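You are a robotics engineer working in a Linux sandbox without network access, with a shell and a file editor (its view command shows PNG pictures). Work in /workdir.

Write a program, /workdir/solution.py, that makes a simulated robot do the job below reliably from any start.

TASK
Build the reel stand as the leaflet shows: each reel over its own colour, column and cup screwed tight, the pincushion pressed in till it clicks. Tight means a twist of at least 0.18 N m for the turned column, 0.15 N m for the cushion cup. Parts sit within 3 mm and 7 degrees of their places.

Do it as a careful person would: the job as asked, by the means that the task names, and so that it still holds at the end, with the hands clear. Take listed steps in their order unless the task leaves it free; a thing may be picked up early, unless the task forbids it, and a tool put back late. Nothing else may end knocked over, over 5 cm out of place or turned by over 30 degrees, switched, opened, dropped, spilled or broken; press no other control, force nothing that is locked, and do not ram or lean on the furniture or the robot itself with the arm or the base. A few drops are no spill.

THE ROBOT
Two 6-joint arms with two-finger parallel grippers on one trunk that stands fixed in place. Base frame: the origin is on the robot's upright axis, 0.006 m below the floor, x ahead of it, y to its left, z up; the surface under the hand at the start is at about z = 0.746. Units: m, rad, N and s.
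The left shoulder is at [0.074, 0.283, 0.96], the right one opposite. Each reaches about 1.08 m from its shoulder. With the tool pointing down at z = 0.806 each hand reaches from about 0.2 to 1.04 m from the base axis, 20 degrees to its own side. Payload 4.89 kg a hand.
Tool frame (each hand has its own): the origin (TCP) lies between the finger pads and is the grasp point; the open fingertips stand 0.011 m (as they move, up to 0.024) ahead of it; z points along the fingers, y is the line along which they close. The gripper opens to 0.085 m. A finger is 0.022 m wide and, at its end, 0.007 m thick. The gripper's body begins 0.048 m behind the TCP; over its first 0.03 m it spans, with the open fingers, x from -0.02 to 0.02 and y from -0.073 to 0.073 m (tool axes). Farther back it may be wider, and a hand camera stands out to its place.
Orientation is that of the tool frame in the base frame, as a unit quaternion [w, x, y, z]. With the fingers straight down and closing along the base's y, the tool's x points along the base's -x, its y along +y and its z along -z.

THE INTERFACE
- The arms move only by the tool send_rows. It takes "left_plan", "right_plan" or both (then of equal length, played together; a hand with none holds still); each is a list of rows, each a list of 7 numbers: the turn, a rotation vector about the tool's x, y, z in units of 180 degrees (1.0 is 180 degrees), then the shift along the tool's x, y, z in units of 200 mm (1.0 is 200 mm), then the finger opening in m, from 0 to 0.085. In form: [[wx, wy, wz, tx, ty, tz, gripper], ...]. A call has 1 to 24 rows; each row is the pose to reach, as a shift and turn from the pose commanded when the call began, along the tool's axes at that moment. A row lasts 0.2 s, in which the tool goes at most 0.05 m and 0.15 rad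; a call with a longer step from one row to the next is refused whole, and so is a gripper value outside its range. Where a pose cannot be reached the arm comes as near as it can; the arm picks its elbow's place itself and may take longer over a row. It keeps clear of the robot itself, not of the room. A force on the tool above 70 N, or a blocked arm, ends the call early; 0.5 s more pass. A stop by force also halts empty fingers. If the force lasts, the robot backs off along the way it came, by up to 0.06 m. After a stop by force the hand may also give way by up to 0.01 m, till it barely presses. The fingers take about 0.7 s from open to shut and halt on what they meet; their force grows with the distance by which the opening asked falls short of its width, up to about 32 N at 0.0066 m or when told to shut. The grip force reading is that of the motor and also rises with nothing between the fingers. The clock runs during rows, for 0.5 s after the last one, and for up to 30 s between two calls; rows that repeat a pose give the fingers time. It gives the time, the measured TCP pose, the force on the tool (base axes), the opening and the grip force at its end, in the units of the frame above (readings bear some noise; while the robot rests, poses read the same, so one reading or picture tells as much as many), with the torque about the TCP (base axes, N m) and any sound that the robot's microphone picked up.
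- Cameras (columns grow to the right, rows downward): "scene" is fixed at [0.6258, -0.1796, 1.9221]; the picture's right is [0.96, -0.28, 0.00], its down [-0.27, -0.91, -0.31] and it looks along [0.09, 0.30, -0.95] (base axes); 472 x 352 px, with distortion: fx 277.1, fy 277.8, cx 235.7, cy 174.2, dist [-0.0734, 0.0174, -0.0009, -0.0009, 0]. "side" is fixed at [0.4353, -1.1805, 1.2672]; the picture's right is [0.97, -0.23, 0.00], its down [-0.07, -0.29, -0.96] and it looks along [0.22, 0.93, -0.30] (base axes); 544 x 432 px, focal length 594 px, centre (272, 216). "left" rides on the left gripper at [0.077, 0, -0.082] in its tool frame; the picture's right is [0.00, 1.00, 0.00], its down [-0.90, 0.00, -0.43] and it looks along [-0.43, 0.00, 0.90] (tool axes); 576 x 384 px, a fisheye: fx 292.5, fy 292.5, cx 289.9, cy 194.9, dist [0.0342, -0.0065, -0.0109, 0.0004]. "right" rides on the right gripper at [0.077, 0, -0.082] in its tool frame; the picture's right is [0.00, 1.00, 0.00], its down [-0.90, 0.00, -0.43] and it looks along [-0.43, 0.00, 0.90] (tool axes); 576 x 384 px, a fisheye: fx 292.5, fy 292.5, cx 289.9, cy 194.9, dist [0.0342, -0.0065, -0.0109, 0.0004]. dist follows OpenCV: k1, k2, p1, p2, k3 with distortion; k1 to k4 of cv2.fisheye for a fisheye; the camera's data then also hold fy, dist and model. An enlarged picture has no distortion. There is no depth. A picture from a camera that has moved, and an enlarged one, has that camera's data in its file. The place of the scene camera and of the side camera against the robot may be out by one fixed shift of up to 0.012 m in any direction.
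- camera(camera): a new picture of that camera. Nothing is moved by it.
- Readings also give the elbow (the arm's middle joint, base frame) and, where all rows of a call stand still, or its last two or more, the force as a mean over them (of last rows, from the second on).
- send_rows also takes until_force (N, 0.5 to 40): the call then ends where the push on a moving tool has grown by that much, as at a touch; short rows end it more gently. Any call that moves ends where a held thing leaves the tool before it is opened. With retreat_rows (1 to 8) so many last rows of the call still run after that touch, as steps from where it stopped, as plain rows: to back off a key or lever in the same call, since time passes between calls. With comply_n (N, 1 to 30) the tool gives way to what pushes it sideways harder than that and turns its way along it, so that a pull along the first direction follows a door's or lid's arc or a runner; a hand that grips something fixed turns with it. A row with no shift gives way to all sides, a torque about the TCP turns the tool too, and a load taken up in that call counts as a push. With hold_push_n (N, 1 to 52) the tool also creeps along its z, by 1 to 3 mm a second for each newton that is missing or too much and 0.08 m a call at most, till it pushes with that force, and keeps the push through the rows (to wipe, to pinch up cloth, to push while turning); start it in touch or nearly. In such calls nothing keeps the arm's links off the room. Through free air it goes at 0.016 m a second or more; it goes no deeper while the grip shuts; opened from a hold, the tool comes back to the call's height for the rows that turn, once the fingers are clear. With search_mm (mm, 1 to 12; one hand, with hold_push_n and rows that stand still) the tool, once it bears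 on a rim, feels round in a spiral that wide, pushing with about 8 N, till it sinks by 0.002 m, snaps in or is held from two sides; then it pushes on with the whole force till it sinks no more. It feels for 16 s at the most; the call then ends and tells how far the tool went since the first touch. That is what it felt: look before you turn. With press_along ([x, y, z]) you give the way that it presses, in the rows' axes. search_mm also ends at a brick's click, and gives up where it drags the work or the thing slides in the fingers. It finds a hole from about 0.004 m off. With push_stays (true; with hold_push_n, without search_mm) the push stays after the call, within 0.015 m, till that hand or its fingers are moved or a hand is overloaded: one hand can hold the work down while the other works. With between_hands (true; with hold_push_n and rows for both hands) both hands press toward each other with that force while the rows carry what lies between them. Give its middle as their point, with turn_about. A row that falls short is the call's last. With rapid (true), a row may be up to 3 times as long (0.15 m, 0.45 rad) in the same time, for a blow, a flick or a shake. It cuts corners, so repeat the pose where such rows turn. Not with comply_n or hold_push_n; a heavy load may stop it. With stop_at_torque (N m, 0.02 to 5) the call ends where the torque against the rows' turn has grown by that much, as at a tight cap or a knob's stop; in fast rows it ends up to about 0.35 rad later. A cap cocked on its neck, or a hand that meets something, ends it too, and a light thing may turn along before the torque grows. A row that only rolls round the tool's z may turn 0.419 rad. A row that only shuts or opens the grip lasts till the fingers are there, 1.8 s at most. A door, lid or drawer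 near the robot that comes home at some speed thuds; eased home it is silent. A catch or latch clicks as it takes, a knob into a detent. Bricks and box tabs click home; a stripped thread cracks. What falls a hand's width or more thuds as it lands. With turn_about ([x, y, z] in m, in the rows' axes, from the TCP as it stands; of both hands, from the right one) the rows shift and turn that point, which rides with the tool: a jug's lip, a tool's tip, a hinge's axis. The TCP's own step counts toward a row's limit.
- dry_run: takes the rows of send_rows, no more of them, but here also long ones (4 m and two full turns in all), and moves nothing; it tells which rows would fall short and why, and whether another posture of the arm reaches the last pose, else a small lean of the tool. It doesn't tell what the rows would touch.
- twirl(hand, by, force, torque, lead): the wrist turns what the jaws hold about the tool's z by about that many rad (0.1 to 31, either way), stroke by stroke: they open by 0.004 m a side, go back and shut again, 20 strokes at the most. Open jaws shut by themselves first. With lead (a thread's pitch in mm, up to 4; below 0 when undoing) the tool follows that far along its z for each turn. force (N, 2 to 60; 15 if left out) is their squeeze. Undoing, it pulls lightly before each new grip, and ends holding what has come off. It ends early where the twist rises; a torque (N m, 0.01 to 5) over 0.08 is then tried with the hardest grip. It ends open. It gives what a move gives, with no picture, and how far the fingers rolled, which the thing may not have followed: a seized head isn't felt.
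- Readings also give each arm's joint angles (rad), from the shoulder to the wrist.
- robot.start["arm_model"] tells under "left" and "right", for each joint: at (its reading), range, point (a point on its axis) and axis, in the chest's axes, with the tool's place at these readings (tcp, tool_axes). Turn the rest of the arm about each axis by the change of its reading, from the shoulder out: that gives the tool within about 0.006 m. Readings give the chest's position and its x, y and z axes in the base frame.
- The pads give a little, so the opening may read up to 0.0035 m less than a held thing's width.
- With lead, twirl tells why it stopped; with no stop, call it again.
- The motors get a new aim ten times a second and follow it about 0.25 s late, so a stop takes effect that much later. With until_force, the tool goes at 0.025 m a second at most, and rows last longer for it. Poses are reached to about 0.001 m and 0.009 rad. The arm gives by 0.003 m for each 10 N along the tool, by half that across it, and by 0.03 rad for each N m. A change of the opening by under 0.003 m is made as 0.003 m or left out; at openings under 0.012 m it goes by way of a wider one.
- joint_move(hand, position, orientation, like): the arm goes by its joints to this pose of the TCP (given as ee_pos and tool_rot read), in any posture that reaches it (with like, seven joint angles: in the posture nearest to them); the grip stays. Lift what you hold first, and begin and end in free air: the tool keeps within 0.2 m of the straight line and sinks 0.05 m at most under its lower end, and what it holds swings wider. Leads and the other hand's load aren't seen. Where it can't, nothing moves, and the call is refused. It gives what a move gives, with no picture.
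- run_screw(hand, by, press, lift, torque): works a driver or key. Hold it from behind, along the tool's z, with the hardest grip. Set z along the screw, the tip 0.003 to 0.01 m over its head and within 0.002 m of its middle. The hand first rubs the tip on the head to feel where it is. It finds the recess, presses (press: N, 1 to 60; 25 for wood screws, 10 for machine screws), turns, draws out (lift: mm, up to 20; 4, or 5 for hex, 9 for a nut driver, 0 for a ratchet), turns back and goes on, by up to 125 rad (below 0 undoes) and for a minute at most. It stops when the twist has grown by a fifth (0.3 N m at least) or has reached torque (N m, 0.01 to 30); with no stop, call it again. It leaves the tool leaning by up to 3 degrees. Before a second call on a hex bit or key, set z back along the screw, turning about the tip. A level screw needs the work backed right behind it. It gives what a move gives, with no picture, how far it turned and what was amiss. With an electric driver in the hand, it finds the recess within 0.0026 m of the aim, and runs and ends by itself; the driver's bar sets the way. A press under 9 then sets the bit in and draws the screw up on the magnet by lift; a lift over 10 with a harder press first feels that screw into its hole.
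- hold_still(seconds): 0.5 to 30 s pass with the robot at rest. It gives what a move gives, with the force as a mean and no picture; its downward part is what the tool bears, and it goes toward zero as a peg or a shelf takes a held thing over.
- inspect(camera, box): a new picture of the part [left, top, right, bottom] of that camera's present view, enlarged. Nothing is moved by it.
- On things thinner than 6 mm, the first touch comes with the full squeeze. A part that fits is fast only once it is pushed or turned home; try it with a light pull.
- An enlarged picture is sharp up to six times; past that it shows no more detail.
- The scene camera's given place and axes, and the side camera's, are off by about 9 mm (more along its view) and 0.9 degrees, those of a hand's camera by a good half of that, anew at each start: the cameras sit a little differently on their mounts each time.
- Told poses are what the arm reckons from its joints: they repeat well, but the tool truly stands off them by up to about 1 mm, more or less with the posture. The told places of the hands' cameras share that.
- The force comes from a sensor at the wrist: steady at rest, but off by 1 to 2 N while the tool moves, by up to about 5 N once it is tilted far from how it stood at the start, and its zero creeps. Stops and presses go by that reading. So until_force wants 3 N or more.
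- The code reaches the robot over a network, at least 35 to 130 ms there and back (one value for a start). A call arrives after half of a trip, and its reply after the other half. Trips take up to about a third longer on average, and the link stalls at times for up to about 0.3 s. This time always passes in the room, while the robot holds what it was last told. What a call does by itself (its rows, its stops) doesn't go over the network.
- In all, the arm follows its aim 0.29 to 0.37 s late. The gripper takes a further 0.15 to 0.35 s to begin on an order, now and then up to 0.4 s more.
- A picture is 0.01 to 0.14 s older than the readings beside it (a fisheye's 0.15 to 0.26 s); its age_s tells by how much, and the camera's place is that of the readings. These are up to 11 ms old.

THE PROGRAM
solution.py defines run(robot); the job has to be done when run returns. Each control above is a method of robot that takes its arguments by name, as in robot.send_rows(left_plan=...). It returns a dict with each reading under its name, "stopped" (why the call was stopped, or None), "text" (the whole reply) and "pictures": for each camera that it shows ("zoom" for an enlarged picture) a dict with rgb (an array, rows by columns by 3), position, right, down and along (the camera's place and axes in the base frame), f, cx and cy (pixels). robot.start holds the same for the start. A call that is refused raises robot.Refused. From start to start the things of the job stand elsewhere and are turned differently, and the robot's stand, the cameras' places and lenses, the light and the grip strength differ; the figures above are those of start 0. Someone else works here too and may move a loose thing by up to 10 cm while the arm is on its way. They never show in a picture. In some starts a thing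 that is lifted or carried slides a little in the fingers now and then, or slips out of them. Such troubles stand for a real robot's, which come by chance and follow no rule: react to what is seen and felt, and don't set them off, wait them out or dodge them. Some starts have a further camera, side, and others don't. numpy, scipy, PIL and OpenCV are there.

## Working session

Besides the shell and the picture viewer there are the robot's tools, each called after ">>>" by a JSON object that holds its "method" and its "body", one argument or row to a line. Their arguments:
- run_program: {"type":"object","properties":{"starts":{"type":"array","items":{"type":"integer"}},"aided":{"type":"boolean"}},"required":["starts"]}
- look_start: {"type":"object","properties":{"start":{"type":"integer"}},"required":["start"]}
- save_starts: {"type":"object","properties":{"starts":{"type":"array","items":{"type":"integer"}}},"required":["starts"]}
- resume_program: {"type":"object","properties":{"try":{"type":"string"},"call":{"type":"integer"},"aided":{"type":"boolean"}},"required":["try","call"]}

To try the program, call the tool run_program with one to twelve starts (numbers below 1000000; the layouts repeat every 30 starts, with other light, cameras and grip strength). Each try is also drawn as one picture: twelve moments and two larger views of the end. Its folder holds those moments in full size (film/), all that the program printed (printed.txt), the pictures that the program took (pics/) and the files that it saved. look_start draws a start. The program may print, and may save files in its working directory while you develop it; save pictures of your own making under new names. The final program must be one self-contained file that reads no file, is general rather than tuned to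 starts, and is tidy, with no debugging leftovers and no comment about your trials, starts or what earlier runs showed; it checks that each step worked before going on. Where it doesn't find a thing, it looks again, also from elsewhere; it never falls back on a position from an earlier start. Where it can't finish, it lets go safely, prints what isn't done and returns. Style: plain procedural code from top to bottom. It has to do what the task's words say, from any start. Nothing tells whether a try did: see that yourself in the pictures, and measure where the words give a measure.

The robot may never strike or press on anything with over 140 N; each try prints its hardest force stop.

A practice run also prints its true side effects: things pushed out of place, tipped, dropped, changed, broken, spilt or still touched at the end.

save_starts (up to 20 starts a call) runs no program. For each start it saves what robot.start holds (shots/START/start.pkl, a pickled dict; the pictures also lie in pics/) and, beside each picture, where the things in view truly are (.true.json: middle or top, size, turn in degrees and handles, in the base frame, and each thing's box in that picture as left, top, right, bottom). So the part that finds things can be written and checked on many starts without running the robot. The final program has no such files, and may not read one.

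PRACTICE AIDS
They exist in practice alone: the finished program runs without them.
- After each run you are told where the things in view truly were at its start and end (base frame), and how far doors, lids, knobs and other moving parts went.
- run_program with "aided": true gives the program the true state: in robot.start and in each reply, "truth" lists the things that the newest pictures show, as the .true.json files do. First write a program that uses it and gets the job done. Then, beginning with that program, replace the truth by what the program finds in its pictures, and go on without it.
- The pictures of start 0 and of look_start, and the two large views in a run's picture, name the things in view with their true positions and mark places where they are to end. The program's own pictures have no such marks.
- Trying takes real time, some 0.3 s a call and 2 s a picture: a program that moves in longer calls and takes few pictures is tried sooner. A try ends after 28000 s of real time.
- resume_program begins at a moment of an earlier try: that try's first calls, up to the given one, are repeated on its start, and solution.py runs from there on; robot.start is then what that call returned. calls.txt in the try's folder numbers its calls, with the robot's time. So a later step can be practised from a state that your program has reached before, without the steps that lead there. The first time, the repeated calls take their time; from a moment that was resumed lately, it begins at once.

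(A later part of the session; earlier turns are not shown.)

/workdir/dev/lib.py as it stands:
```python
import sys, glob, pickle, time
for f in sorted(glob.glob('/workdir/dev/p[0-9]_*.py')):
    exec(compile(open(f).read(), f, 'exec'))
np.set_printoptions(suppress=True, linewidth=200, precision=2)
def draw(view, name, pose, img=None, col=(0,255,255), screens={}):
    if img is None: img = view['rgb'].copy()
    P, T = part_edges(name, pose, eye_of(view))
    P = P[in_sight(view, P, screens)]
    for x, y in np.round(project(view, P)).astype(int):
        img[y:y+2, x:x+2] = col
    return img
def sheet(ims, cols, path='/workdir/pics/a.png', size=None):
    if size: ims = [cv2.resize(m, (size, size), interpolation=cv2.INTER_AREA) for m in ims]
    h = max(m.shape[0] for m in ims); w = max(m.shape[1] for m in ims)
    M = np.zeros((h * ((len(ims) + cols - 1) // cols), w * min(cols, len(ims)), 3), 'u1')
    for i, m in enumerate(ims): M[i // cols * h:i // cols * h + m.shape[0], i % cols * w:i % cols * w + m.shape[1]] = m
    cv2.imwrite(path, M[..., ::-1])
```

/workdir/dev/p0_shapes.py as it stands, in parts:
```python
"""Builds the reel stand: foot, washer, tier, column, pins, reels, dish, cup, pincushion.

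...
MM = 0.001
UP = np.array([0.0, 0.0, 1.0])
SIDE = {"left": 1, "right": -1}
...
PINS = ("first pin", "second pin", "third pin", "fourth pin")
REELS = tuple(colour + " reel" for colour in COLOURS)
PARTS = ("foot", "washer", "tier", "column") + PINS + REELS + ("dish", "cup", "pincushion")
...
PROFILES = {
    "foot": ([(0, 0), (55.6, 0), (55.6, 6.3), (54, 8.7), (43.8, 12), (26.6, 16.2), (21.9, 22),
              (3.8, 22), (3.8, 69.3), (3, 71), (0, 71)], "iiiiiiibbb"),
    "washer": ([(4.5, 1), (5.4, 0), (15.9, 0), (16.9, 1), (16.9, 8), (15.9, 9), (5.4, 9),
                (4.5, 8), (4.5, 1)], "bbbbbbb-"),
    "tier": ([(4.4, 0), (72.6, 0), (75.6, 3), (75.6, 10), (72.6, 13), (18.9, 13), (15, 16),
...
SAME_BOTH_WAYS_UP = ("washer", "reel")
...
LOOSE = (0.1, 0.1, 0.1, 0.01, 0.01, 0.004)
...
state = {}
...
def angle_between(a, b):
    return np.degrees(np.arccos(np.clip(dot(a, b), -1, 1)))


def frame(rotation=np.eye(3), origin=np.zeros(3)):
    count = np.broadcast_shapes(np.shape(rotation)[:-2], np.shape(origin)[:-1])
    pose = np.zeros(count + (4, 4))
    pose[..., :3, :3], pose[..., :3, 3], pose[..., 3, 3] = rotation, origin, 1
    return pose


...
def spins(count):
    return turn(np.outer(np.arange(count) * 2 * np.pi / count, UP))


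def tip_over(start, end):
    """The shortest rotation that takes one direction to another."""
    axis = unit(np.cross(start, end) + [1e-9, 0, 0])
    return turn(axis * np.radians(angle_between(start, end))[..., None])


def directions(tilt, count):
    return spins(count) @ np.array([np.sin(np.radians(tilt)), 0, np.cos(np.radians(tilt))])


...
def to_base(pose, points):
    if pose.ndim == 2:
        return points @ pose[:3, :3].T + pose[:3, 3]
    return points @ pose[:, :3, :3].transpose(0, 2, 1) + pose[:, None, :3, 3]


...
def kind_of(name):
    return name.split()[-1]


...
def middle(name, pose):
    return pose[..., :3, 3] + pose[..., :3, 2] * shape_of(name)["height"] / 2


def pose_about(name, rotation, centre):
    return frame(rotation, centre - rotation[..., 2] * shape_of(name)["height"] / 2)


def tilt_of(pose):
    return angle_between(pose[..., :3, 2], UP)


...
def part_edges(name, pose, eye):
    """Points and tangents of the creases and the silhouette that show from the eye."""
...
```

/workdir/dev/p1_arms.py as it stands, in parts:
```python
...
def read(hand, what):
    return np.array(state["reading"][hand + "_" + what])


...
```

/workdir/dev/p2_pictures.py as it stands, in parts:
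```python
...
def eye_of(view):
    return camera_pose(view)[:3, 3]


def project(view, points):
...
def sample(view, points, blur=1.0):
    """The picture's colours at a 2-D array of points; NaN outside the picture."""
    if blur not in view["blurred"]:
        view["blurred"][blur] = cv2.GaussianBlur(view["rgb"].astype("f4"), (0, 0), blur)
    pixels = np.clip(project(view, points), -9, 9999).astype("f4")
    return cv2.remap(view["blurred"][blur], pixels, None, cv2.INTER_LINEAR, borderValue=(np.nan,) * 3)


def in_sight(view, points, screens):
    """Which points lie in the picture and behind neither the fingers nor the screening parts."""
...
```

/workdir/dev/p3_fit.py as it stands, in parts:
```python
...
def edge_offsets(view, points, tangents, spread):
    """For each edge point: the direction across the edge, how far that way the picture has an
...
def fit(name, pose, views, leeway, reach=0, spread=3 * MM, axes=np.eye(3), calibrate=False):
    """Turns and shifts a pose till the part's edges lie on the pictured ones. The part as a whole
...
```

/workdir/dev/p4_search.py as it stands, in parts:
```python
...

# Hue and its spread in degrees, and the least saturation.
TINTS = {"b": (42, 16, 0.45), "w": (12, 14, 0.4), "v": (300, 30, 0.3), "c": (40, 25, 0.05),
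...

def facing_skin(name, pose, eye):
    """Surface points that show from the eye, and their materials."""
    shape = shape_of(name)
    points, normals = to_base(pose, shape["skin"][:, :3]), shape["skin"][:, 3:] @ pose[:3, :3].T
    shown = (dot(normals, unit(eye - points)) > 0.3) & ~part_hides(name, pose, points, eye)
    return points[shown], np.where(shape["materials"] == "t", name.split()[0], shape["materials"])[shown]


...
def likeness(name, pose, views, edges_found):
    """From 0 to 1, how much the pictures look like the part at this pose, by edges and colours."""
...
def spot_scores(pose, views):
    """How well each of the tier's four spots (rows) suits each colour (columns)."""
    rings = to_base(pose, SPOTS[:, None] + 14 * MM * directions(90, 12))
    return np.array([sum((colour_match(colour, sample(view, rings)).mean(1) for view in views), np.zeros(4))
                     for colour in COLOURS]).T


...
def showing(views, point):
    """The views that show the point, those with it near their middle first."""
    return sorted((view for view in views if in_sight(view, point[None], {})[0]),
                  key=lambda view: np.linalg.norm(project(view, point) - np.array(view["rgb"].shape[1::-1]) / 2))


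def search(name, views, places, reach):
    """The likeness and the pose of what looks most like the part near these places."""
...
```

View /workdir/start0/pics/000_scene.png

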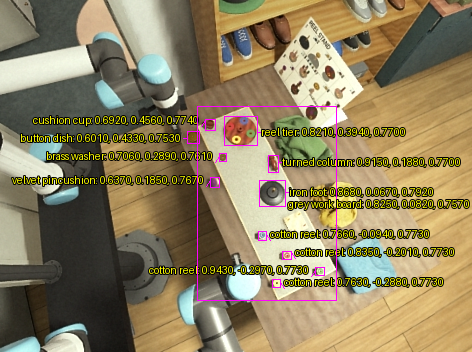

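```bash
cd /workdir && ls -lt /tmp/*.py | head -5; for f in /tmp/t5.py /tmp/t6.py /tmp/t7.py; do echo "### $f"; cat $f; done
```

```text
-rw-r--r-- 1 agent agent 1876 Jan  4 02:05 /tmp/t6.py
-rw-r--r-- 1 agent agent 1352 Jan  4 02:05 /tmp/t7.py
-rw-r--r-- 1 agent agent  438 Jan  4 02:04 /tmp/t3.py
-rw-r--r-- 1 agent agent 1255 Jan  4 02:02 /tmp/t5.py
-rw-r--r-- 1 agent agent 2444 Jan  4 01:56 /tmp/e3.py
### /tmp/t5.py
exec(open('/workdir/dev/lib.py').read())
a=arm_layout('left',park_pose('left')[None])[0][0]; print(a)
for f in sorted(glob.glob('/workdir/runs/015_*/data.pkl')):
    D=pickle.load(open(f,'rb')); state.update(things={},camera_error={h:np.eye(4) for h in SIDE},board=D['board'])
    places=to_base(D['board'],np.array([(x,y,.015) for x in np.arange(-.2,.21,.08) for y in np.arange(-.52,.53,.08)]))
    t0=time.time(); n='foot'; t=[o for o in D['truth'] if o['name'].endswith(n)][0]
    R=sorted((search(n,[v],places,.045) for v in D['views']),key=lambda r:-r[0])
    print(f.split('/')[3],round(time.time()-t0,1),[(round(float(s),2),round(np.linalg.norm(middle(n,p)-t['centre'])*1e3),round(tilt_of(p))) for s,p in R[:6]],t['tilt'])
    pose=R[0][1]
    for h,vs in D['calib'].items():
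        t0=time.time()
        s,pose=max((search(n,[v],[middle(n,pose)],.03) for v in vs[:2]),key=lambda r:r[0])
        pose,q=fit(n,pose,vs,(.1,.1,.1,.02,.02,.02),.03,calibrate=True)
        m=state['camera_error'][h]
        print('   ',h,round(s,2),(middle(n,pose)-t['centre'])*1e3,round(tilt_of(pose),1),q,np.degrees(turn_vector(m[:3,:3])),m[:3,3]*1e3,round(time.time()-t0,1))
    pickle.dump((state['camera_error'],pose),open(f.replace('data.pkl','cal.pkl'),'wb'))
### /tmp/t6.py
exec(open('/workdir/dev/lib.py').read())
acc={}
for f in sorted(glob.glob('/workdir/runs/015_*/data.pkl')):
    D=pickle.load(open(f,'rb')); ce,foot=pickle.load(open(f.replace('data.pkl','cal.pkl'),'rb'))
    state.update(things={},camera_error=ce,board=D['board'])
    for h,vs in D['calib'].items():
        foot,q=fit('foot',foot,vs,(.1,.1,.1,.02,.02,.02),.012,calibrate=True)
        if q.min()<.5: print(h,q)
    t0=time.time()
    R=[]
    for dz in (0,.01):
        b=D['board'].copy(); b[2,3]=to_base(foot,SHAPES['foot']['hull'])[:,2].min()+dz
        LW=(1e-6,1e-6,.05,.03,.03,1e-5)
        b,q=fit('board',b,D['views'],LW,spread=.02)
        R+=[fit('board',b@frame(origin=np.array([x,y,0])*MM),D['views'],LW,spread=.002)+((dz,x,y),) for x in (-6,0,6) for y in (-12,-6,0,6,12)]
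    R.sort(key=lambda r:-r[1].mean()); b,q,k=R[0]; print([(r[2],round(float(r[1].mean()),2)) for r in R if r is R[0] or np.linalg.norm(r[0][:3,3]-b[:3,3])>.002][:4],max(r[1].mean() for r in R if r[2][0]!=k[0]).round(2))
    t=[o for o in D['truth'] if o['name'].endswith('board')]
    pins=np.array([o['centre'] for o in D['truth'] if o['name'].endswith(' pin')])
    print(f.split('/')[3],round(time.time()-t0,1),(b-D['board'])[:3,3]*1e3,(b[:3,3]-t[0]['centre'])*1e3 if t else None,to_local(b,pins).mean(0)*1e3,q.mean().round(2))
    pickle.dump((ce,foot,b),open(f.replace('data.pkl','cal2.pkl'),'wb'))
    for v in D['views']:
        P,T=part_edges('board',b,eye_of(v)); ok=in_sight(v,P,{}); P,T=P[ok],T[ok]
        m,o,w=edge_offsets(v,P,T,.001); L=to_local(b,P)
        for l,mm,oo,ww,tt in zip(L,m,o,w,T):
            out=np.cross(tt,UP); ol=np.round(out@b[:3,:3])
            if ww>.3: acc.setdefault((round(l[2]*1e3),round(l@ol*1e3),tuple(ol[:2].astype(int).tolist())),[]).append(oo*np.sign(mm@out))
for k in sorted(acc): print(k,len(acc[k]),np.percentile(acc[k],[25,50,75])*1e3)
### /tmp/t7.py
exec(open('/workdir/dev/lib.py').read())
ax=np.full((4,281,401,3),255,'u1'); ax[:,::20]=220; ax[:,:,::100]=220; ax[:,140]=(255,0,0)
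for f in sorted(glob.glob('/workdir/runs/015_*/data.pkl')):
    D=pickle.load(open(f,'rb')); ce,foot,b=pickle.load(open(f.replace('data.pkl','cal2.pkl'),'rb'))
    state.update(things={},camera_error=ce,board=D['board'])
    t=[o for o in D['truth'] if o['name'].endswith('board')][0]
    z=to_base(foot,SHAPES['foot']['hull'])[:,2].min()+.01 if tilt_of(foot)>3 else foot[2,3]
    b=frame(b[:3,:3],np.r_[t['centre'][:2],z])
    for v in D['views']+sum(D['calib'].values(),[])+sum((c[2] for c in D['close']),[]):
        for a,(out,half,ln) in zip(ax,(((-1,0,0),.135,.4),((1,0,0),.135,.4),((0,1,0),.42,.12),((0,-1,0),.42,.12))):
            out=np.array(out); al=np.cross(UP,out); s=np.arange(-.014,.014,.0002)
            for c in np.arange(-ln,ln,.04):
                P=to_base(b,(out*half+al*np.arange(c,c+.02,.002)[:,None])[:,None]+s[:,None]*out)
                if not in_sight(v,P[:,70],{}).all(): continue
                I=sample(v,P,1).mean(0); g=np.linalg.norm(I[4:]-I[:-4],axis=1); k=np.where((g[1:-1]>g[:-2])&(g[1:-1]>g[2:])&(g[1:-1]>9))[0]
                e=to_local(b,eye_of(v))-to_local(b,P[5,70]); [cv2.circle(a,(int(200+200*(e@out/e[2])),int(140-s[j+3]*1e4)),1,(0,0,0),-1) for j in k]
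sheet(list(ax),2)
```

```bash
cd /workdir && cat > /tmp/t8.py <<'EOF'
exec(open('/workdir/dev/lib.py').read())
ORDER=('tier','column','dish','cup','pincushion')+REELS+('washer',)
for f in sorted(glob.glob('/workdir/runs/015_*/data.pkl'))[int(sys.argv[1])::2]:
    D=pickle.load(open(f,'rb')); ce,foot,b=pickle.load(open(f.replace('data.pkl','cal2.pkl'),'rb'))
    state.update(things={'foot':foot},camera_error=ce,board=b)
    places=to_base(b,np.array([(x,y,.015) for x in np.arange(-.2,.21,.08) for y in np.arange(-.52,.53,.08)]))
    truth=sum((v['truth'] for v in D['views']),[])
    print(f.split('/')[3]); 
    for n in ORDER:
        t0=time.time()
        s,p=search(n,D['views'],places,.045)
        t=min((o for o in truth if o['name'].endswith(kind_of(n))),key=lambda o:np.linalg.norm(middle(n,p)-o['centre']))
        far=[r[0] for r in state['dbg'] if r[1] is not None and np.linalg.norm(middle(n,r[1])-middle(n,p))>.02]+[0]
        tl=[r[0] for r in state['dbg'] if r[1] is not None and 25<angle_between(r[1][:3,2],p[:3,2])<(155 if kind_of(n) in SAME_BOTH_WAYS_UP else 181)]+[0]
        print('  %-12s %.2f far %.2f other %.2f'%(n,s,far[0],tl[0]),((middle(n,p)-t['centre'])*1e3).round(1),round(tilt_of(p)),t['tilt'],'%.0fs'%(time.time()-t0))
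        state['things'][n]=p
    pickle.dump(state['things'],open(f.replace('data.pkl','things.pkl'),'wb'))
EOF
export OMP_NUM_THREADS=1 OPENBLAS_NUM_THREADS=1; (python3 /tmp/t8.py 0 > /tmp/a0.txt 2>&1 & python3 /tmp/t8.py 1 > /tmp/a1.txt 2>&1; wait); cat /tmp/a0.txt /tmp/a1.txt
```

```text
015_start120
  tier         0.48 far 0.06 other 0.00 [0.3 0.5 0.3] 0 0 7s
  column       0.24 far 0.17 other 0.11 [ -81.2 -386.5    0.5] 1 91 5s
  dish         0.42 far 0.42 other 0.40 [ 0.6 -0.4 -0.9] 1 0 3s
  cup          0.53 far 0.10 other 0.42 [ 4.6 -0.8  1. ] 22 0 3s
  pincushion   0.64 far 0.34 other 0.37 [ 0.8 -0.9 -0.3] 68 69 4s
  blue reel    0.58 far 0.19 other 0.10 [ 0.6 -1.2 -1.2] 1 0 4s
  green reel   0.61 far 0.32 other 0.24 [ 1.5 -1.8 -2.7] 1 0 4s
  yellow reel  0.33 far 0.32 other 0.32 [202.3 183.9   7.4] 91 0 4s
  red reel     0.32 far 0.19 other 0.19 [-67.9 388.1  -2.1] 9 0 4s
  washer       0.47 far 0.20 other 0.42 [ 347.  -259.1   -1.3] 38 0 2s
015_start123
  tier         0.51 far 0.07 other 0.00 [-0.1  0.3  0.1] 0 0 7s
  column       0.72 far 0.37 other 0.44 [ 0.6 -0.8 -0.5] 90 90 6s
  dish         0.55 far 0.40 other 0.46 [ 1.5 -1.  -0.7] 0 0 3s
  cup          0.58 far 0.09 other 0.24 [ 0.7 -0.6 -2.3] 1 0 3s
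  pincushion   0.63 far 0.07 other 0.48 [-0.4 -0.6 -2.2] 4 0 4s
  blue reel    0.73 far 0.33 other 0.00 [ 0.1 -1.2 -1.6] 1 0 4s
  green reel   0.66 far 0.33 other 0.09 [ 0.  -0.2 -1. ] 1 0 5s
  yellow reel  0.61 far 0.43 other 0.43 [ 1.7 -0.9 -2.8] 1 0 4s
  red reel     0.76 far 0.21 other 0.19 [ 0.5 -1.  -1.3] 0 0 4s
  washer       0.25 far 0.25 other 0.08 [ 308.5 -595.4   -0.1] 34 0 3s
015_start126
  tier         0.66 far 0.08 other 0.00 [-0.2 -0.1  0.5] 0 0 7s
  column       0.75 far 0.24 other 0.24 [ 0.3  0.3 -1.2] 91 91 5s
  dish         0.60 far 0.40 other 0.54 [-0.4  0.9 -1. ] 1 0 3s
  cup          0.74 far 0.26 other 0.26 [-0.1  1.  -1.6] 1 0 3s
  pincushion   0.17 far 0.15 other 0.17 [190.  -92.5   3.9] 174 69 3s
  blue reel    0.62 far 0.24 other 0.00 [ 1.  -0.2 -1.4] 1 0 3s
  green reel   0.56 far 0.00 other 0.00 [ 0.7 -0.7 -1.8] 0 0 3s
  yellow reel  0.44 far 0.39 other 0.38 [-151.4  325.6  -14.9] 18 0 4s
  red reel     0.20 far 0.18 other 0.16 [246.  245.7 -22.2] 89 0 3s
  washer       0.12 far 0.11 other 0.11 [240.2  53.8  -1.2] 23 0 2s
015_start133
  tier         0.67 far 0.13 other 0.00 [0.3 0.  1.2] 0 0 5s
  column       0.79 far 0.18 other 0.18 [ 1.3 -0.8 -1.7] 91 91 4s
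  dish         0.78 far 0.42 other 0.71 [ 1.6 -0.3 -0.7] 14 14 2s
  cup          0.73 far 0.20 other 0.44 [ 1.5 -0.1 -0.7] 1 0 3s
  pincushion   0.67 far 0.13 other 0.31 [ 0.2 -1.2 -1.3] 64 69 3s
  blue reel    0.77 far 0.35 other 0.00 [ 1.2 -1.1  0.3] 1 0 3s
  green reel   0.70 far 0.35 other 0.18 [ 0.3 -1.6 -1.4] 0 0 4s
  yellow reel  0.65 far 0.35 other 0.31 [ 0.2 -1.4 -1. ] 2 0 3s
  red reel     0.71 far 0.27 other 0.28 [ 1.2 -0.4  0.9] 1 0 3s
  washer       0.52 far 0.51 other 0.07 [354.1 -43.9   3.4] 38 22 2s
015_start139
  tier         0.58 far 0.06 other 0.00 [0.5 0.3 0.5] 7 6 5s
  column       0.61 far 0.09 other 0.17 [ 0.9  0.2 -2.1] 91 91 5s
  dish         0.57 far 0.42 other 0.55 [ 1.2 -0.2 -1.5] 1 0 3s
  cup          0.58 far 0.10 other 0.22 [ 0.7 -0.2 -0.8] 70 70 3s
  pincushion   0.59 far 0.06 other 0.51 [ 0.4  0.3 -1.4] 2 0 3s
  blue reel    0.56 far 0.21 other 0.14 [ 1.  -0.7 -3. ] 0 0 3s
  green reel   0.61 far 0.23 other 0.08 [ 0.9 -1.7 -1.6] 0 0 4s
  yellow reel  0.40 far 0.36 other 0.28 [255.7  15.8  -5.8] 86 0 4s
  red reel     0.52 far 0.16 other 0.08 [ 1.4 -2.2 -3.3] 0 0 4s
  washer       0.09 far 0.08 other 0.06 [  -6.1 -571.8   14.1] 35 0 2s
015_start146
  tier         0.45 far 0.11 other 0.00 [-0.   0.5  0.6] 0 0 6s
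  column       0.71 far 0.25 other 0.41 [-0.  -0.8 -1.4] 91 91 5s
  dish         0.60 far 0.46 other 0.48 [ 0.6 -0.7 -0.5] 1 0 2s
  cup          0.69 far 0.41 other 0.41 [ 0.6 -0.6 -1.4] 71 70 3s
  pincushion   0.69 far 0.12 other 0.49 [-0.6 -0.  -0.8] 6 0 3s
  blue reel    0.30 far 0.27 other 0.12 [-0.6 -1.3 -0.8] 1 0 4s
  green reel   0.68 far 0.27 other 0.12 [-0.6 -1.5 -1.8] 1 0 4s
  yellow reel  0.64 far 0.33 other 0.13 [ 0.6 -1.2 -1.5] 1 0 4s
  red reel     0.29 far 0.18 other 0.17 [ 0.2  0.2 -0.1] 90 90 4s
  washer       0.10 far 0.09 other 0.00 [ 236.5 -809.7    8.8] 29 34 2s
015_start122
  tier         0.61 far 0.12 other 0.00 [ 1.7 -1.1  1.5] 6 6 6s
  column       0.76 far 0.27 other 0.27 [ 1.2 -1.8  0.2] 103 102 5s
  dish         0.55 far 0.41 other 0.49 [ 2.3 -1.3  0.3] 0 0 3s
  cup          0.68 far 0.15 other 0.14 [ 6.1 -1.1  3.8] 22 0 3s
  pincushion   0.57 far 0.34 other 0.34 [ 0.3 -1.7  1.1] 179 180 4s
  blue reel    0.65 far 0.32 other 0.30 [ 2.  -2.3 -0.4] 1 0 4s
  green reel   0.62 far 0.31 other 0.00 [ 2.1 -2.1  0.5] 1 0 5s
  yellow reel  0.54 far 0.31 other 0.31 [ 1.3 -0.5  1.7] 85 83 4s
  red reel     0.66 far 0.24 other 0.00 [ 2.1 -2.5 -0.1] 1 0 4s
  washer       0.39 far 0.35 other 0.36 [ 222.7 -242.2  -17.6] 34 0 3s
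015_start125
  tier         0.50 far 0.09 other 0.00 [-0.3 -0.9  1.6] 0 0 7s
  column       0.27 far 0.17 other 0.10 [-196.3 -204.4    7.6] 1 91 5s
  dish         0.63 far 0.39 other 0.57 [ 1.2 -0.3 -0.7] 0 0 2s
  cup          0.57 far 0.09 other 0.06 [ 1.1 -0.9 -1.3] 1 0 3s
  pincushion   0.62 far 0.00 other 0.45 [ 0.6 -0.7 -1. ] 1 0 4s
  blue reel    0.43 far 0.29 other 0.27 [-0.2 -1.5 -1.3] 98 81 4s
  green reel   0.27 far 0.21 other 0.18 [ 0.9 -1.   0.2] 1 0 4s
  yellow reel  0.39 far 0.38 other 0.29 [ 54.4 115.1   6.4] 86 81 4s
  red reel     0.24 far 0.19 other 0.18 [-108.6  425.2   -7.7] 20 81 4s
  washer       0.23 far 0.10 other 0.10 [-240.8 -537.7  -10.4] 33 0 3s
015_start129
  tier         0.57 far 0.12 other 0.00 [-0.7  0.3  0.9] 0 0 7s
  column       0.40 far 0.18 other 0.18 [ 0.4 -0.6  1.3] 87 82 5s
  dish         0.77 far 0.40 other 0.69 [ 0.5  0.1 -0.4] 0 0 3s
  cup          0.63 far 0.26 other 0.11 [ 0.8  0.6 -0.6] 1 0 3s
  pincushion   0.70 far 0.20 other 0.36 [ 0.3 -0.7 -0.9] 68 69 3s
  blue reel    0.67 far 0.22 other 0.00 [ 0.5 -1.5 -1.1] 0 0 4s
  green reel   0.43 far 0.32 other 0.32 [-1.9  0.1 -0.2] 10 0 3s
  yellow reel  0.44 far 0.32 other 0.32 [ 1.  -1.  -1.4] 0 0 3s
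  red reel     0.59 far 0.14 other 0.25 [ 0.3 -0.8 -0.4] 90 90 3s
  washer       0.43 far 0.37 other 0.36 [ 267.4 -174.7    1.1] 40 0 2s
015_start135
  tier         0.58 far 0.10 other 0.00 [-0.7  1.2  0.8] 0 0 5s
  column       0.69 far 0.31 other 0.31 [-0.   0.9 -0.8] 90 90 4s
  dish         0.40 far 0.39 other 0.39 [ 290.2 -499.2   -4. ] 14 0 2s
  cup          0.43 far 0.13 other 0.22 [ 0.6  0.  -0.6] 2 0 3s
  pincushion   0.52 far 0.15 other 0.39 [-0.5  0.1 -0.2] 179 180 3s
  blue reel    0.63 far 0.32 other 0.23 [ 0.2 -0.1  0.1] 1 0 3s
  green reel   0.57 far 0.32 other 0.13 [0.6 0.1 0.5] 0 0 3s
  yellow reel  0.38 far 0.32 other 0.29 [ 11.2 325.9  10.3] 15 0 3s
  red reel     0.61 far 0.17 other 0.22 [ 0.3  0.7 -0.9] 0 0 3s
  washer       0.44 far 0.43 other 0.11 [ 336.5 -338.8   14.4] 38 34 2s
015_start143
  tier         0.66 far 0.12 other 0.00 [-0.6  0.2  0.8] 0 0 6s
  column       0.75 far 0.25 other 0.25 [-0.3  0.8  0.3] 91 91 5s
  dish         0.55 far 0.16 other 0.50 [-0.   1.2 -2. ] 1 0 2s
  cup          0.68 far 0.24 other 0.24 [ 0.7  0.4 -1.1] 1 0 3s
  pincushion   0.19 far 0.15 other 0.18 [-155.9  170.9  -22.2] 152 0 4s
  blue reel    0.65 far 0.25 other 0.00 [ 0.1 -0.1 -0.6] 0 0 4s
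  green reel   0.60 far 0.23 other 0.00 [ 0.2  0.4 -0.5] 0 0 4s
  yellow reel  0.35 far 0.32 other 0.26 [ 73.7 277.3 -20. ] 21 0 4s
  red reel     0.22 far 0.20 other 0.20 [ 0.4  0.6 -1.2] 1 0 3s
  washer       0.44 far 0.12 other 0.12 [177.1 -77.1   1.9] 39 0 2s
015_start149
  tier         0.63 far 0.11 other 0.00 [-0.1  0.8  0.7] 0 0 5s
  column       0.62 far 0.26 other 0.26 [ 0.3  1.1 -0.1] 100 100 4s
  dish         0.62 far 0.41 other 0.53 [ 1.2  0.7 -1. ] 0 0 2s
  cup          0.71 far 0.13 other 0.13 [ 1.   0.9 -0.7] 0 0 3s
  pincushion   0.65 far 0.34 other 0.51 [ 0.6 -0.6 -1.9] 4 0 3s
  blue reel    0.63 far 0.31 other 0.31 [ 1.  -0.9 -1.5] 90 90 3s
  green reel   0.31 far 0.20 other 0.13 [ 1.  -1.5 -1.9] 1 0 3s
  yellow reel  0.71 far 0.46 other 0.46 [ 1.  -0.8 -0.9] 22 23 3s
  red reel     0.21 far 0.21 other 0.19 [ 76.5 133.3   6.9] 18 90 3s
  washer       0.68 far 0.53 other 0.53 [0.5 0.4 0.3] 3 0 2s
```

```bash
cd /workdir && cat > /tmp/t9.py <<'EOF'
exec(open('/workdir/dev/lib.py').read())
ims=[]
for f in sorted(glob.glob('/workdir/runs/015_*/data.pkl')):
    D=pickle.load(open(f,'rb')); ce,foot,b=pickle.load(open(f.replace('data.pkl','cal2.pkl'),'rb'))
    state.update(things={'foot':foot},camera_error=ce,board=b)
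    truth=[]
    for v in D['views']:
        for o in v['truth']:
            if not any(o['name']==p['name'] and np.linalg.norm(np.subtract(o['centre'],p['centre']))<.01 for p in truth): truth.append(o)
    row=[]
    for k in ('washer','column','dish','cup','pincushion','reel'):
        for o in truth:
            if o['name'].endswith(k):
                c=np.array(o['centre']); v=showing(D['views'],c)[0]
                x,y=project(v,c).astype(int); im=np.pad(v['rgb'],((60,60),(60,60),(0,0)))
                row.append(im[y+5:y+115,x+5:x+115])
    ims+=(row+[row[0]*0]*9)[:9]
sheet(ims,9)
EOF
python3 /tmp/t9.py
```

```text
(no output)
```

View /workdir/pics/a.png

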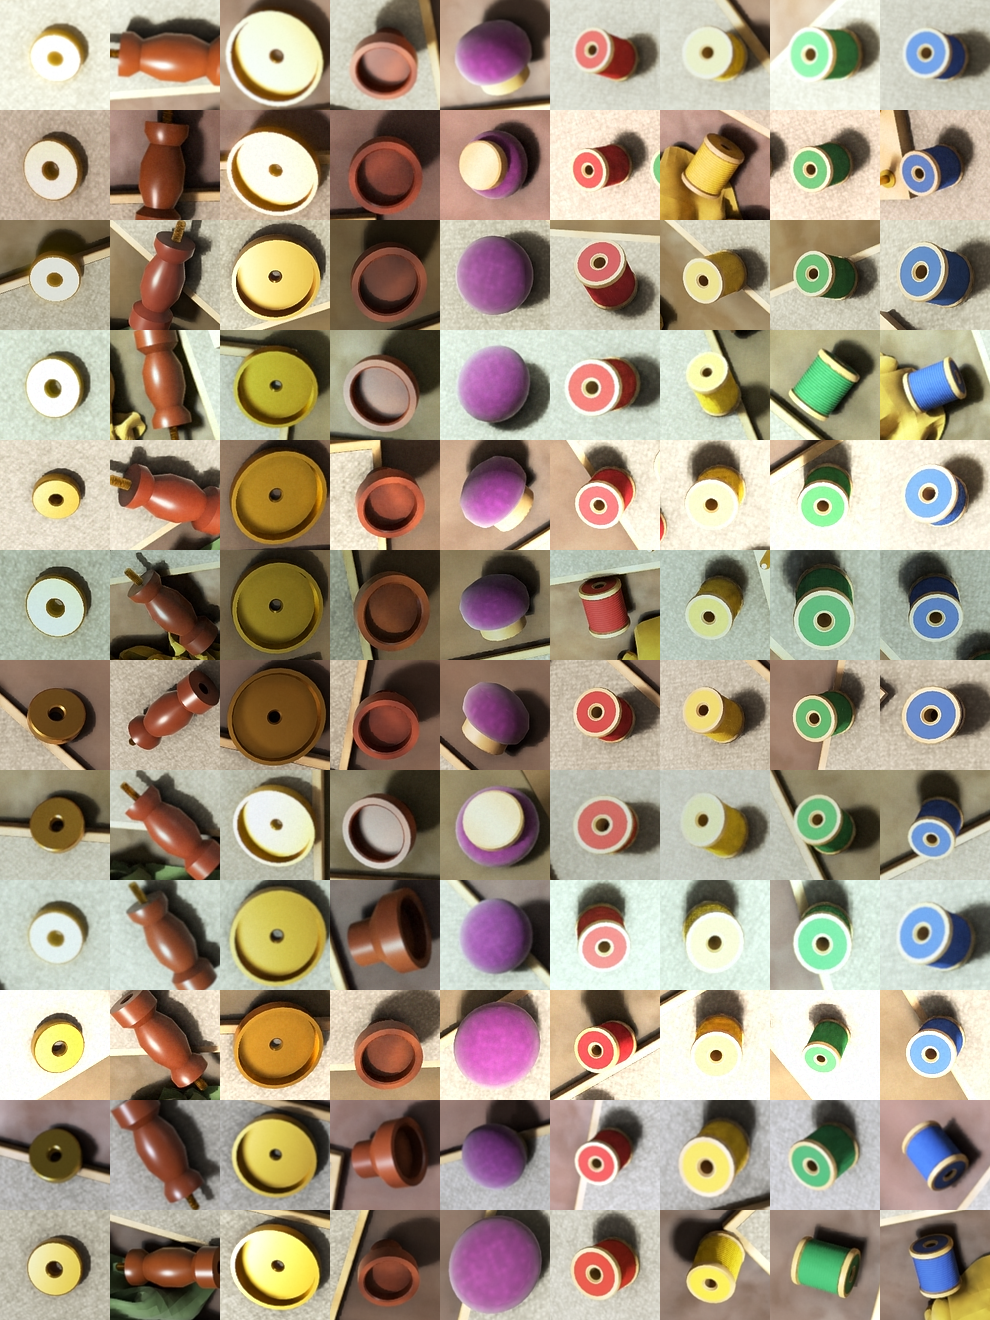

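```bash
cd /workdir && cat > /tmp/t10.py <<'EOF'
exec(open('/workdir/dev/lib.py').read())
# true poses: centre and tilt from truth, bearing by best edge fit
for f in sorted(glob.glob('/workdir/runs/015_*/data.pkl'))[int(sys.argv[1])::2]:
    D=pickle.load(open(f,'rb')); ce,foot,b=pickle.load(open(f.replace('data.pkl','cal2.pkl'),'rb'))
    state.update(things={'foot':foot},camera_error=ce,board=b)
    truth=[]
    for v in D['views']:
        for o in v['truth']:
            if kind_of(o['name']) in PROFILES and not any(o['name']==p['name'] and np.linalg.norm(np.subtract(o['centre'],p['centre']))<.01 for p in truth): truth.append(o)
    T={}; pins=list(PINS); line=''
    for o in truth:
        k=kind_of(o['name']); c=np.array(o['centre'])
        vs=[cl[2] for cl in D['close'] if np.linalg.norm(cl[1]-c)<.012]
        vs=[v for v in (vs[0] if vs else []) if any(np.linalg.norm(c-t['centre'])<.002 for t in v['truth'])]+showing(D['views'],c)[:2]
        cands=[pose_about(k,tip_over(UP,a),c) for a in directions(o['tilt'],1 if o['tilt'] in(0,180) else 8 if o['tilt']<25 else 36)]
        if k=='tier': cands=[max(p@frame(spins(120)[:30]),key=lambda t:spot_scores(t,vs).max(0).sum()) for p in cands]
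        def q0(p): return np.mean([edge_offsets(v,*part_edges(k,p,eye_of(v)),.0015)[2].mean() for v in vs])
        cands=sorted(cands,key=lambda p:-np.nan_to_num(q0(p)))[:5]
        p,q=max((fit(k,p,vs,(.05,.05,.05,.002,.002,.002)) for p in cands),key=lambda r:r[1].mean())
        n=k
        if k=='pin': n=pins.pop(0)
        if k=='reel': n=max(REELS,key=lambda r:likeness(r,p,vs,q))
        T[n]=p
        e=np.linalg.norm(middle(k,p)-c)*1e3
        if e>2 or abs(tilt_of(p)-o['tilt'])>3 or q.mean()<.5: line+=' | %s e%.1f t%.0f/%d q%s'%(n,e,tilt_of(p),o['tilt'],q)
    print(f.split('/')[3],len(T),set(PARTS)-set(T),line)
    pickle.dump(T,open(f.replace('data.pkl','true.pkl'),'wb'))
EOF
export OMP_NUM_THREADS=1 OPENBLAS_NUM_THREADS=1; (python3 /tmp/t10.py 0 > /tmp/a0.txt 2>&1 & python3 /tmp/t10.py 1 > /tmp/a1.txt 2>&1; wait); cat /tmp/a0.txt /tmp/a1.txt
```

```text
015_start120 15 set() 
015_start123 15 set() 
015_start126 15 set() 
015_start133 15 set() 
015_start139 15 set()  | fourth pin e2.1 t0/0 q[0.54 0.75 0.72 0.66]
015_start146 15 set() 
015_start122 15 set()  | foot e2.0 t1/0 q[0.8  0.77]
015_start125 15 set() 
015_start129 15 set() 
015_start135 15 set() 
015_start143 15 set() 
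015_start149 15 set() 
```

```bash
cd /workdir && cat > dev/data.py <<'EOF'
def datasets(k=0,n=1):
    for f in sorted(glob.glob('/workdir/runs/015_*/data.pkl'))[k::n]:
        D=pickle.load(open(f,'rb')); ce,foot,b=pickle.load(open(f.replace('data.pkl','cal2.pkl'),'rb'))
        D['true']=pickle.load(open(f.replace('data.pkl','true.pkl'),'rb')); D['id']=f.split('/')[3][9:]
        state.update(things={'foot':foot},camera_error=ce,board=b)
        if 'prepare' in globals():
            for v in D['views']+sum(D['calib'].values(),[])+sum((c[2] for c in D['close']),[]): prepare(v)
        D['near']={}
        for n,p in D['true'].items():
            c=middle(n,p); vs=[cl[2] for cl in D['close'] if np.linalg.norm(cl[1]-c)<.012]
            D['near'][n]=[v for v in (vs[0] if vs else []) if any(np.linalg.norm(c-t['centre'])<.003 for t in v['truth'])]
        yield D
EOF
cat > /tmp/t11.py <<'EOF'
exec(open('/workdir/dev/lib.py').read()); exec(open('/workdir/dev/data.py').read())
mats=['b','w','v','c','i','blue','green','yellow','red','board']
ims={(m,k):np.full((110,370,3),255,'u1') for m in mats for k in range(3)}
for (m,k),im in ims.items():
    im[:,::30]=200; im[::25]=200; cv2.putText(im,m,(300 if m!='v' else 150,100),0,.5,(0,0,0))
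for D in datasets():
    G=to_base(state['board'],np.array([(x,y,0) for x in np.arange(-.12,.125,.01) for y in np.arange(-.4,.41,.01)]))
    line=D['id']
    white={}
    for h in SIDE:
        vs=[v for v in D['views'] if v['hand']==h]+D['calib'][h]
        B=np.array([np.nanmedian(sample(v,G[None])[0],0) for v in vs]); M=np.array([np.percentile(cv2.blur(v['rgb'],(3,3)).reshape(-1,3),99.95,axis=0) for v in vs])
        line+=' %s board %s max %s..%s'%(h,np.nanmedian(B,0).round(),M.min(0).round(),M.max(0).round())
        white[h]=np.nanmedian(B,0); white[h]/=white[h].mean()
    print(line)
    for n,p in D['true'].items():
        for v in D['near'][n]+showing(D['views'],middle(n,p))[:2]:
            P,M=facing_skin(n,p,eye_of(v)); ok=in_sight(v,P,{k:q for k,q in D['true'].items() if k!=n}); P,M=P[ok][::6],M[ok][::6]
            P=np.vstack([P,G[::97]]); M=np.r_[M,['board']*len(G[::97])]
            C=sample(v,P[None])
            for k,CC in enumerate((C,C/white[v['hand']].astype('f4'))):
                for c,(h,s,vv),m in zip(C[0],cv2.cvtColor(np.nan_to_num(CC),cv2.COLOR_RGB2HSV)[0],M):
                    if vv>0:
                        ims[m,k][int(s*100),int(h+90)%360]=c*.8
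                        if k: ims[m,2][int(s*100),int(vv)]=c*.8
sheet(list(ims.values()),3)
EOF
python3 /tmp/t11.py 2>&1 | grep -v Warn
```

```text
120 left board [228. 229. 216.] max [236. 241. 230.]..[255. 255. 255.] right board [221. 220. 204.] max [242. 238. 226.]..[255. 255. 255.]
122 left board [221. 202. 181.] max [240. 216. 192.]..[255. 255. 246.] right board [180. 172. 160.] max [203. 194. 168.]..[217. 221. 191.]
123 left board [211. 207. 185.] max [225. 222. 199.]..[255. 255. 238.] right board [218. 208. 183.] max [237. 213. 185.]..[255. 241. 221.]
125 left board [219. 231. 217.] max [231. 242. 231.]..[255. 255. 255.] right board [212. 215. 195.] max [218. 219. 199.]..[247. 249. 235.]
126 left board [246. 238. 218.] max [255. 249. 231.]..[255. 255. 255.] right board [226. 229. 225.] max [238. 242. 242.]..[252. 254. 255.]
129 left board [169. 181. 167.] max [196. 206. 183.]..[228. 237. 227.] right board [214. 217. 189.] max [239. 239. 199.]..[255. 255. 247.]
133 left board [205. 192. 171.] max [214. 194. 179.]..[255. 247. 233.] right board [207. 204. 186.] max [239. 228. 207.]..[255. 255. 252.]
135 left board [203. 207. 194.] max [223. 225. 206.]..[252. 254. 255.] right board [227. 233. 222.] max [245. 251. 234.]..[255. 255. 255.]
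139 left board [207. 218. 208.] max [215. 218. 210.]..[252. 255. 255.] right board [231. 249. 236.] max [235. 247. 243.]..[255. 255. 255.]
143 left board [254. 254. 240.] max [255. 255. 228.]..[255. 255. 255.] right board [225. 216. 201.] max [230. 218. 204.]..[255. 255. 254.]
146 left board [200. 195. 193.] max [228. 211. 211.]..[255. 255. 255.] right board [183. 179. 177.] max [204. 192. 195.]..[250. 244. 218.]
149 left board [208. 204. 185.] max [226. 215. 196.]..[255. 255. 254.] right board [201. 205. 197.] max [231. 228. 208.]..[251. 247. 239.]
```

View /workdir/pics/a.png

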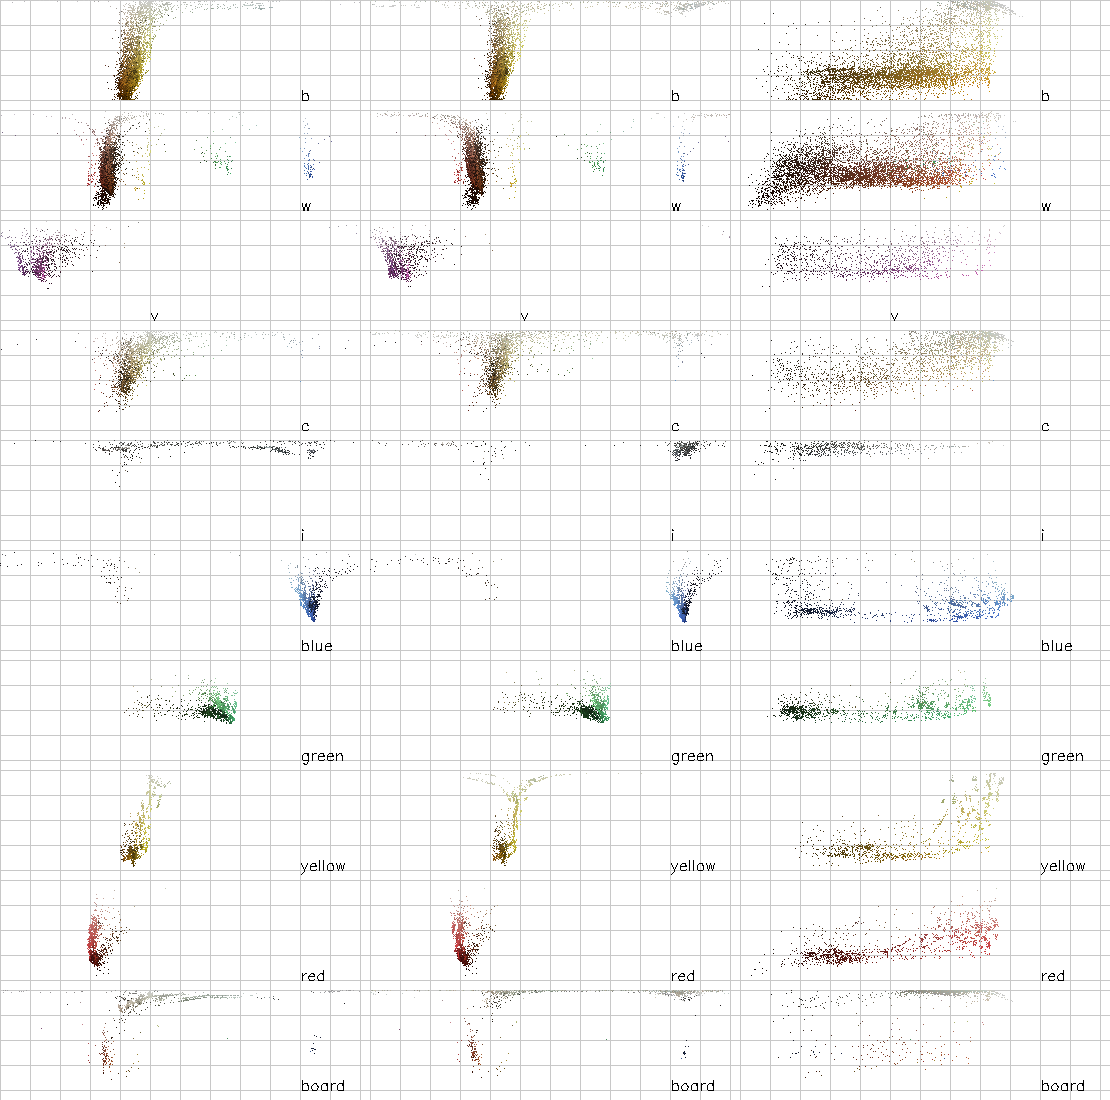

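```bash
cd /workdir && python3 - <<'EOF'
import re
s=open('dev/p4_search.py').read()
a=s.index('# Hue and its'); b=s.index('def facing_skin')
s=s[:a]+'''# Hue and its spread in degrees, the least saturation, and how well a white glare suits.
TINTS = {"b": (45, 20, 0.5, 0.6), "w": (18, 15, 0.4, 0.2), "v": (310, 42, 0.25, 0), "c": (42, 28, 0.1, 1),
         "blue": (220, 24, 0.3, 0), "green": (128, 36, 0.25, 0), "yellow": (51, 18, 0.45, 0.6),
         "red": (3, 13, 0.35, 0)}


def colour_match(material, colours):
    """From 0 to 1, how well each colour of a 2-D array suits the material."""
    hue, saturation, value = cv2.split(cv2.cvtColor(np.nan_to_num(colours), cv2.COLOR_RGB2HSV))
    pale = np.clip((0.5 - saturation) / 0.2, 0, 1)
    if material == "i":
        return pale * np.clip((180 - value) / 50, 0, 1) * (value > 0)
    tint, spread, least, glare = TINTS[material]
    suits = np.exp(-(((hue - tint + 180) % 360 - 180) / spread) ** 4) * np.clip(2 * saturation / least - 1, 0, 1)
    return np.maximum(suits, glare * pale * np.clip((value - 170) / 30, 0, 1))


'''+s[b:]
open('dev/p4_search.py','w').write(s)
EOF
cat > /tmp/t8.py <<'EOF'
exec(open('/workdir/dev/lib.py').read()); exec(open('/workdir/dev/data.py').read())
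ORDER=('tier','column','dish','cup','pincushion')+REELS+('washer',)
ims=[]
for D in datasets(int(sys.argv[1]),2):
    b=state['board']
    places=to_base(b,np.array([(x,y,.015) for x in np.arange(-.2,.21,.08) for y in np.arange(-.52,.53,.08)]))
    line=D['id']; t0=time.time()
    for n in ORDER:
        s,p=search(n,D['views'],places,.045); t=D['true'][n]
        seeing=showing(D['views'],middle(n,t))[:3]; ft,q=fit(n,t,seeing,LOOSE,spread=MM); st=likeness(n,ft,seeing,q)
        far=[r for r in state['dbg'] if r[1] is not None and np.linalg.norm(middle(n,r[1])-middle(n,t))>.02]+[(0,None)]
        e=np.linalg.norm(middle(n,p)-middle(n,t))*1e3; a=angle_between(p[:3,2],t[:3,2]); a=min(a,180-a) if kind_of(n) in SAME_BOTH_WAYS_UP else a
        line+=' %s %.2f/%.2f'%(n[:4],st,far[0][0])
        if e>4 or a>12: line+=' [BAD %.2f e%.0f a%.0f n%d]'%(s,e,a,len(seeing))
        if far[0][0]>.7*st:
            v=showing(D['views'],middle(n,far[0][1]))
            if v:
                x,y=project(v[0],middle(n,far[0][1])).astype(int); im=np.pad(draw(v[0],n,far[0][1]),((60,60),(60,60),(0,0)))[y:y+120,x:x+120].copy()
                cv2.putText(im,'%s %s %.2f'%(D['id'],n[:3],far[0][0]),(0,12),0,.42,(255,0,0)); ims.append(im)
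        state['things'][n]=t
    print(line,'%.0fs'%(time.time()-t0))
pickle.dump(ims,open('/tmp/ims%s.pkl'%sys.argv[1],'wb'))
EOF
cat > dev/two.sh <<'EOF'
export OMP_NUM_THREADS=1 OPENBLAS_NUM_THREADS=1
rm -f /tmp/ims[01].pkl
f=$1; shift
(python3 $f 0 "$@" > /tmp/a0.txt 2>&1 & python3 $f 1 "$@" > /tmp/a1.txt 2>&1; wait); cat /tmp/a0.txt /tmp/a1.txt
[ -f /tmp/ims0.pkl ] && python3 -c "
exec(open('/workdir/dev/lib.py').read())
ims=sum((pickle.load(open('/tmp/ims%d.pkl'%i,'rb')) for i in (0,1)),[])
if ims: sheet(ims,max(1,1200//ims[0].shape[1]))"
true
EOF
bash dev/two.sh /tmp/t8.py
```

```text
120 tier 0.50/0.09 colu 0.73/0.22 [BAD 0.22 e395 a91 n2] dish 0.59/0.43 cup 0.66/0.26 [BAD 0.54 e4 a22 n1] pinc 0.75/0.35 blue 0.65/0.31 gree 0.71/0.31 [BAD 0.51 e3 a13 n3] yell 0.45/0.40 [BAD 0.40 e586 a9 n2] red  0.72/0.26 wash 0.46/0.47 [BAD 0.47 e433 a39 n1] 35s
123 tier 0.55/0.08 colu 0.72/0.39 dish 0.65/0.40 cup 0.60/0.11 pinc 0.66/0.10 blue 0.75/0.34 gree 0.76/0.34 yell 0.57/0.44 red  0.80/0.23 wash 0.55/0.24 [BAD 0.24 e633 a37 n1] 35s
126 tier 0.65/0.10 colu 0.75/0.22 dish 0.69/0.42 cup 0.74/0.25 pinc 0.77/0.21 [BAD 0.21 e211 a85 n2] blue 0.70/0.34 gree 0.68/0.34 yell 0.46/0.40 [BAD 0.40 e559 a19 n3] red  0.80/0.22 wash 0.69/0.00 36s
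133 tier 0.65/0.13 colu 0.80/0.22 dish 0.77/0.42 cup 0.70/0.25 pinc 0.80/0.13 blue 0.77/0.37 gree 0.79/0.35 yell 0.66/0.36 red  0.78/0.29 wash 0.70/0.52 [BAD 0.52 e357 a53 n2] 37s
139 tier 0.58/0.07 colu 0.67/0.10 dish 0.63/0.48 cup 0.62/0.12 pinc 0.62/0.08 blue 0.65/0.34 gree 0.73/0.27 yell 0.48/0.42 [BAD 0.42 e331 a86 n3] red  0.65/0.19 wash 0.59/0.11 [BAD 0.11 e792 a26 n3] 33s
146 tier 0.45/0.12 colu 0.71/0.21 dish 0.65/0.45 cup 0.69/0.41 pinc 0.71/0.12 blue 0.68/0.33 [BAD 0.33 e187 a89 n3] gree 0.75/0.32 [BAD 0.32 e139 a0 n3] yell 0.63/0.34 red  0.75/0.18 wash 0.73/0.20 [BAD 0.20 e840 a48 n2] 34s
122 tier 0.59/0.13 colu 0.78/0.28 dish 0.53/0.41 cup 0.71/0.19 [BAD 0.65 e7 a22 n1] pinc 0.68/0.34 blue 0.64/0.34 gree 0.70/0.32 yell 0.67/0.39 red  0.67/0.24 wash 0.56/0.39 38s
125 tier 0.56/0.12 colu 0.72/0.25 [BAD 0.25 e284 a91 n2] dish 0.73/0.42 cup 0.59/0.11 pinc 0.67/0.00 blue 0.79/0.33 gree 0.83/0.34 [BAD 0.34 e158 a90 n2] yell 0.56/0.41 red  0.73/0.22 wash 0.51/0.12 34s
129 tier 0.60/0.13 colu 0.72/0.20 dish 0.78/0.42 cup 0.74/0.24 pinc 0.81/0.29 blue 0.79/0.32 gree 0.77/0.33 yell 0.60/0.33 red  0.70/0.18 wash 0.52/0.48 37s
135 tier 0.58/0.10 colu 0.70/0.30 dish 0.56/0.41 cup 0.47/0.14 pinc 0.69/0.31 blue 0.72/0.34 gree 0.68/0.34 yell 0.49/0.40 [BAD 0.40 e583 a15 n3] red  0.73/0.19 wash 0.73/0.51 35s
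143 tier 0.64/0.14 colu 0.78/0.23 dish 0.64/0.18 cup 0.71/0.26 pinc 0.58/0.21 [BAD 0.21 e82 a150 n2] blue 0.75/0.39 gree 0.73/0.39 yell 0.42/0.39 [BAD 0.39 e74 a20 n2] red  0.81/0.00 wash 0.66/0.16 33s
149 tier 0.63/0.12 colu 0.75/0.26 dish 0.69/0.42 cup 0.71/0.14 pinc 0.74/0.34 blue 0.63/0.31 gree 0.73/0.31 [BAD 0.31 e155 a89 n3] yell 0.71/0.44 [BAD 0.44 e479 a23 n2] red  0.70/0.20 wash 0.70/0.57 30s
```

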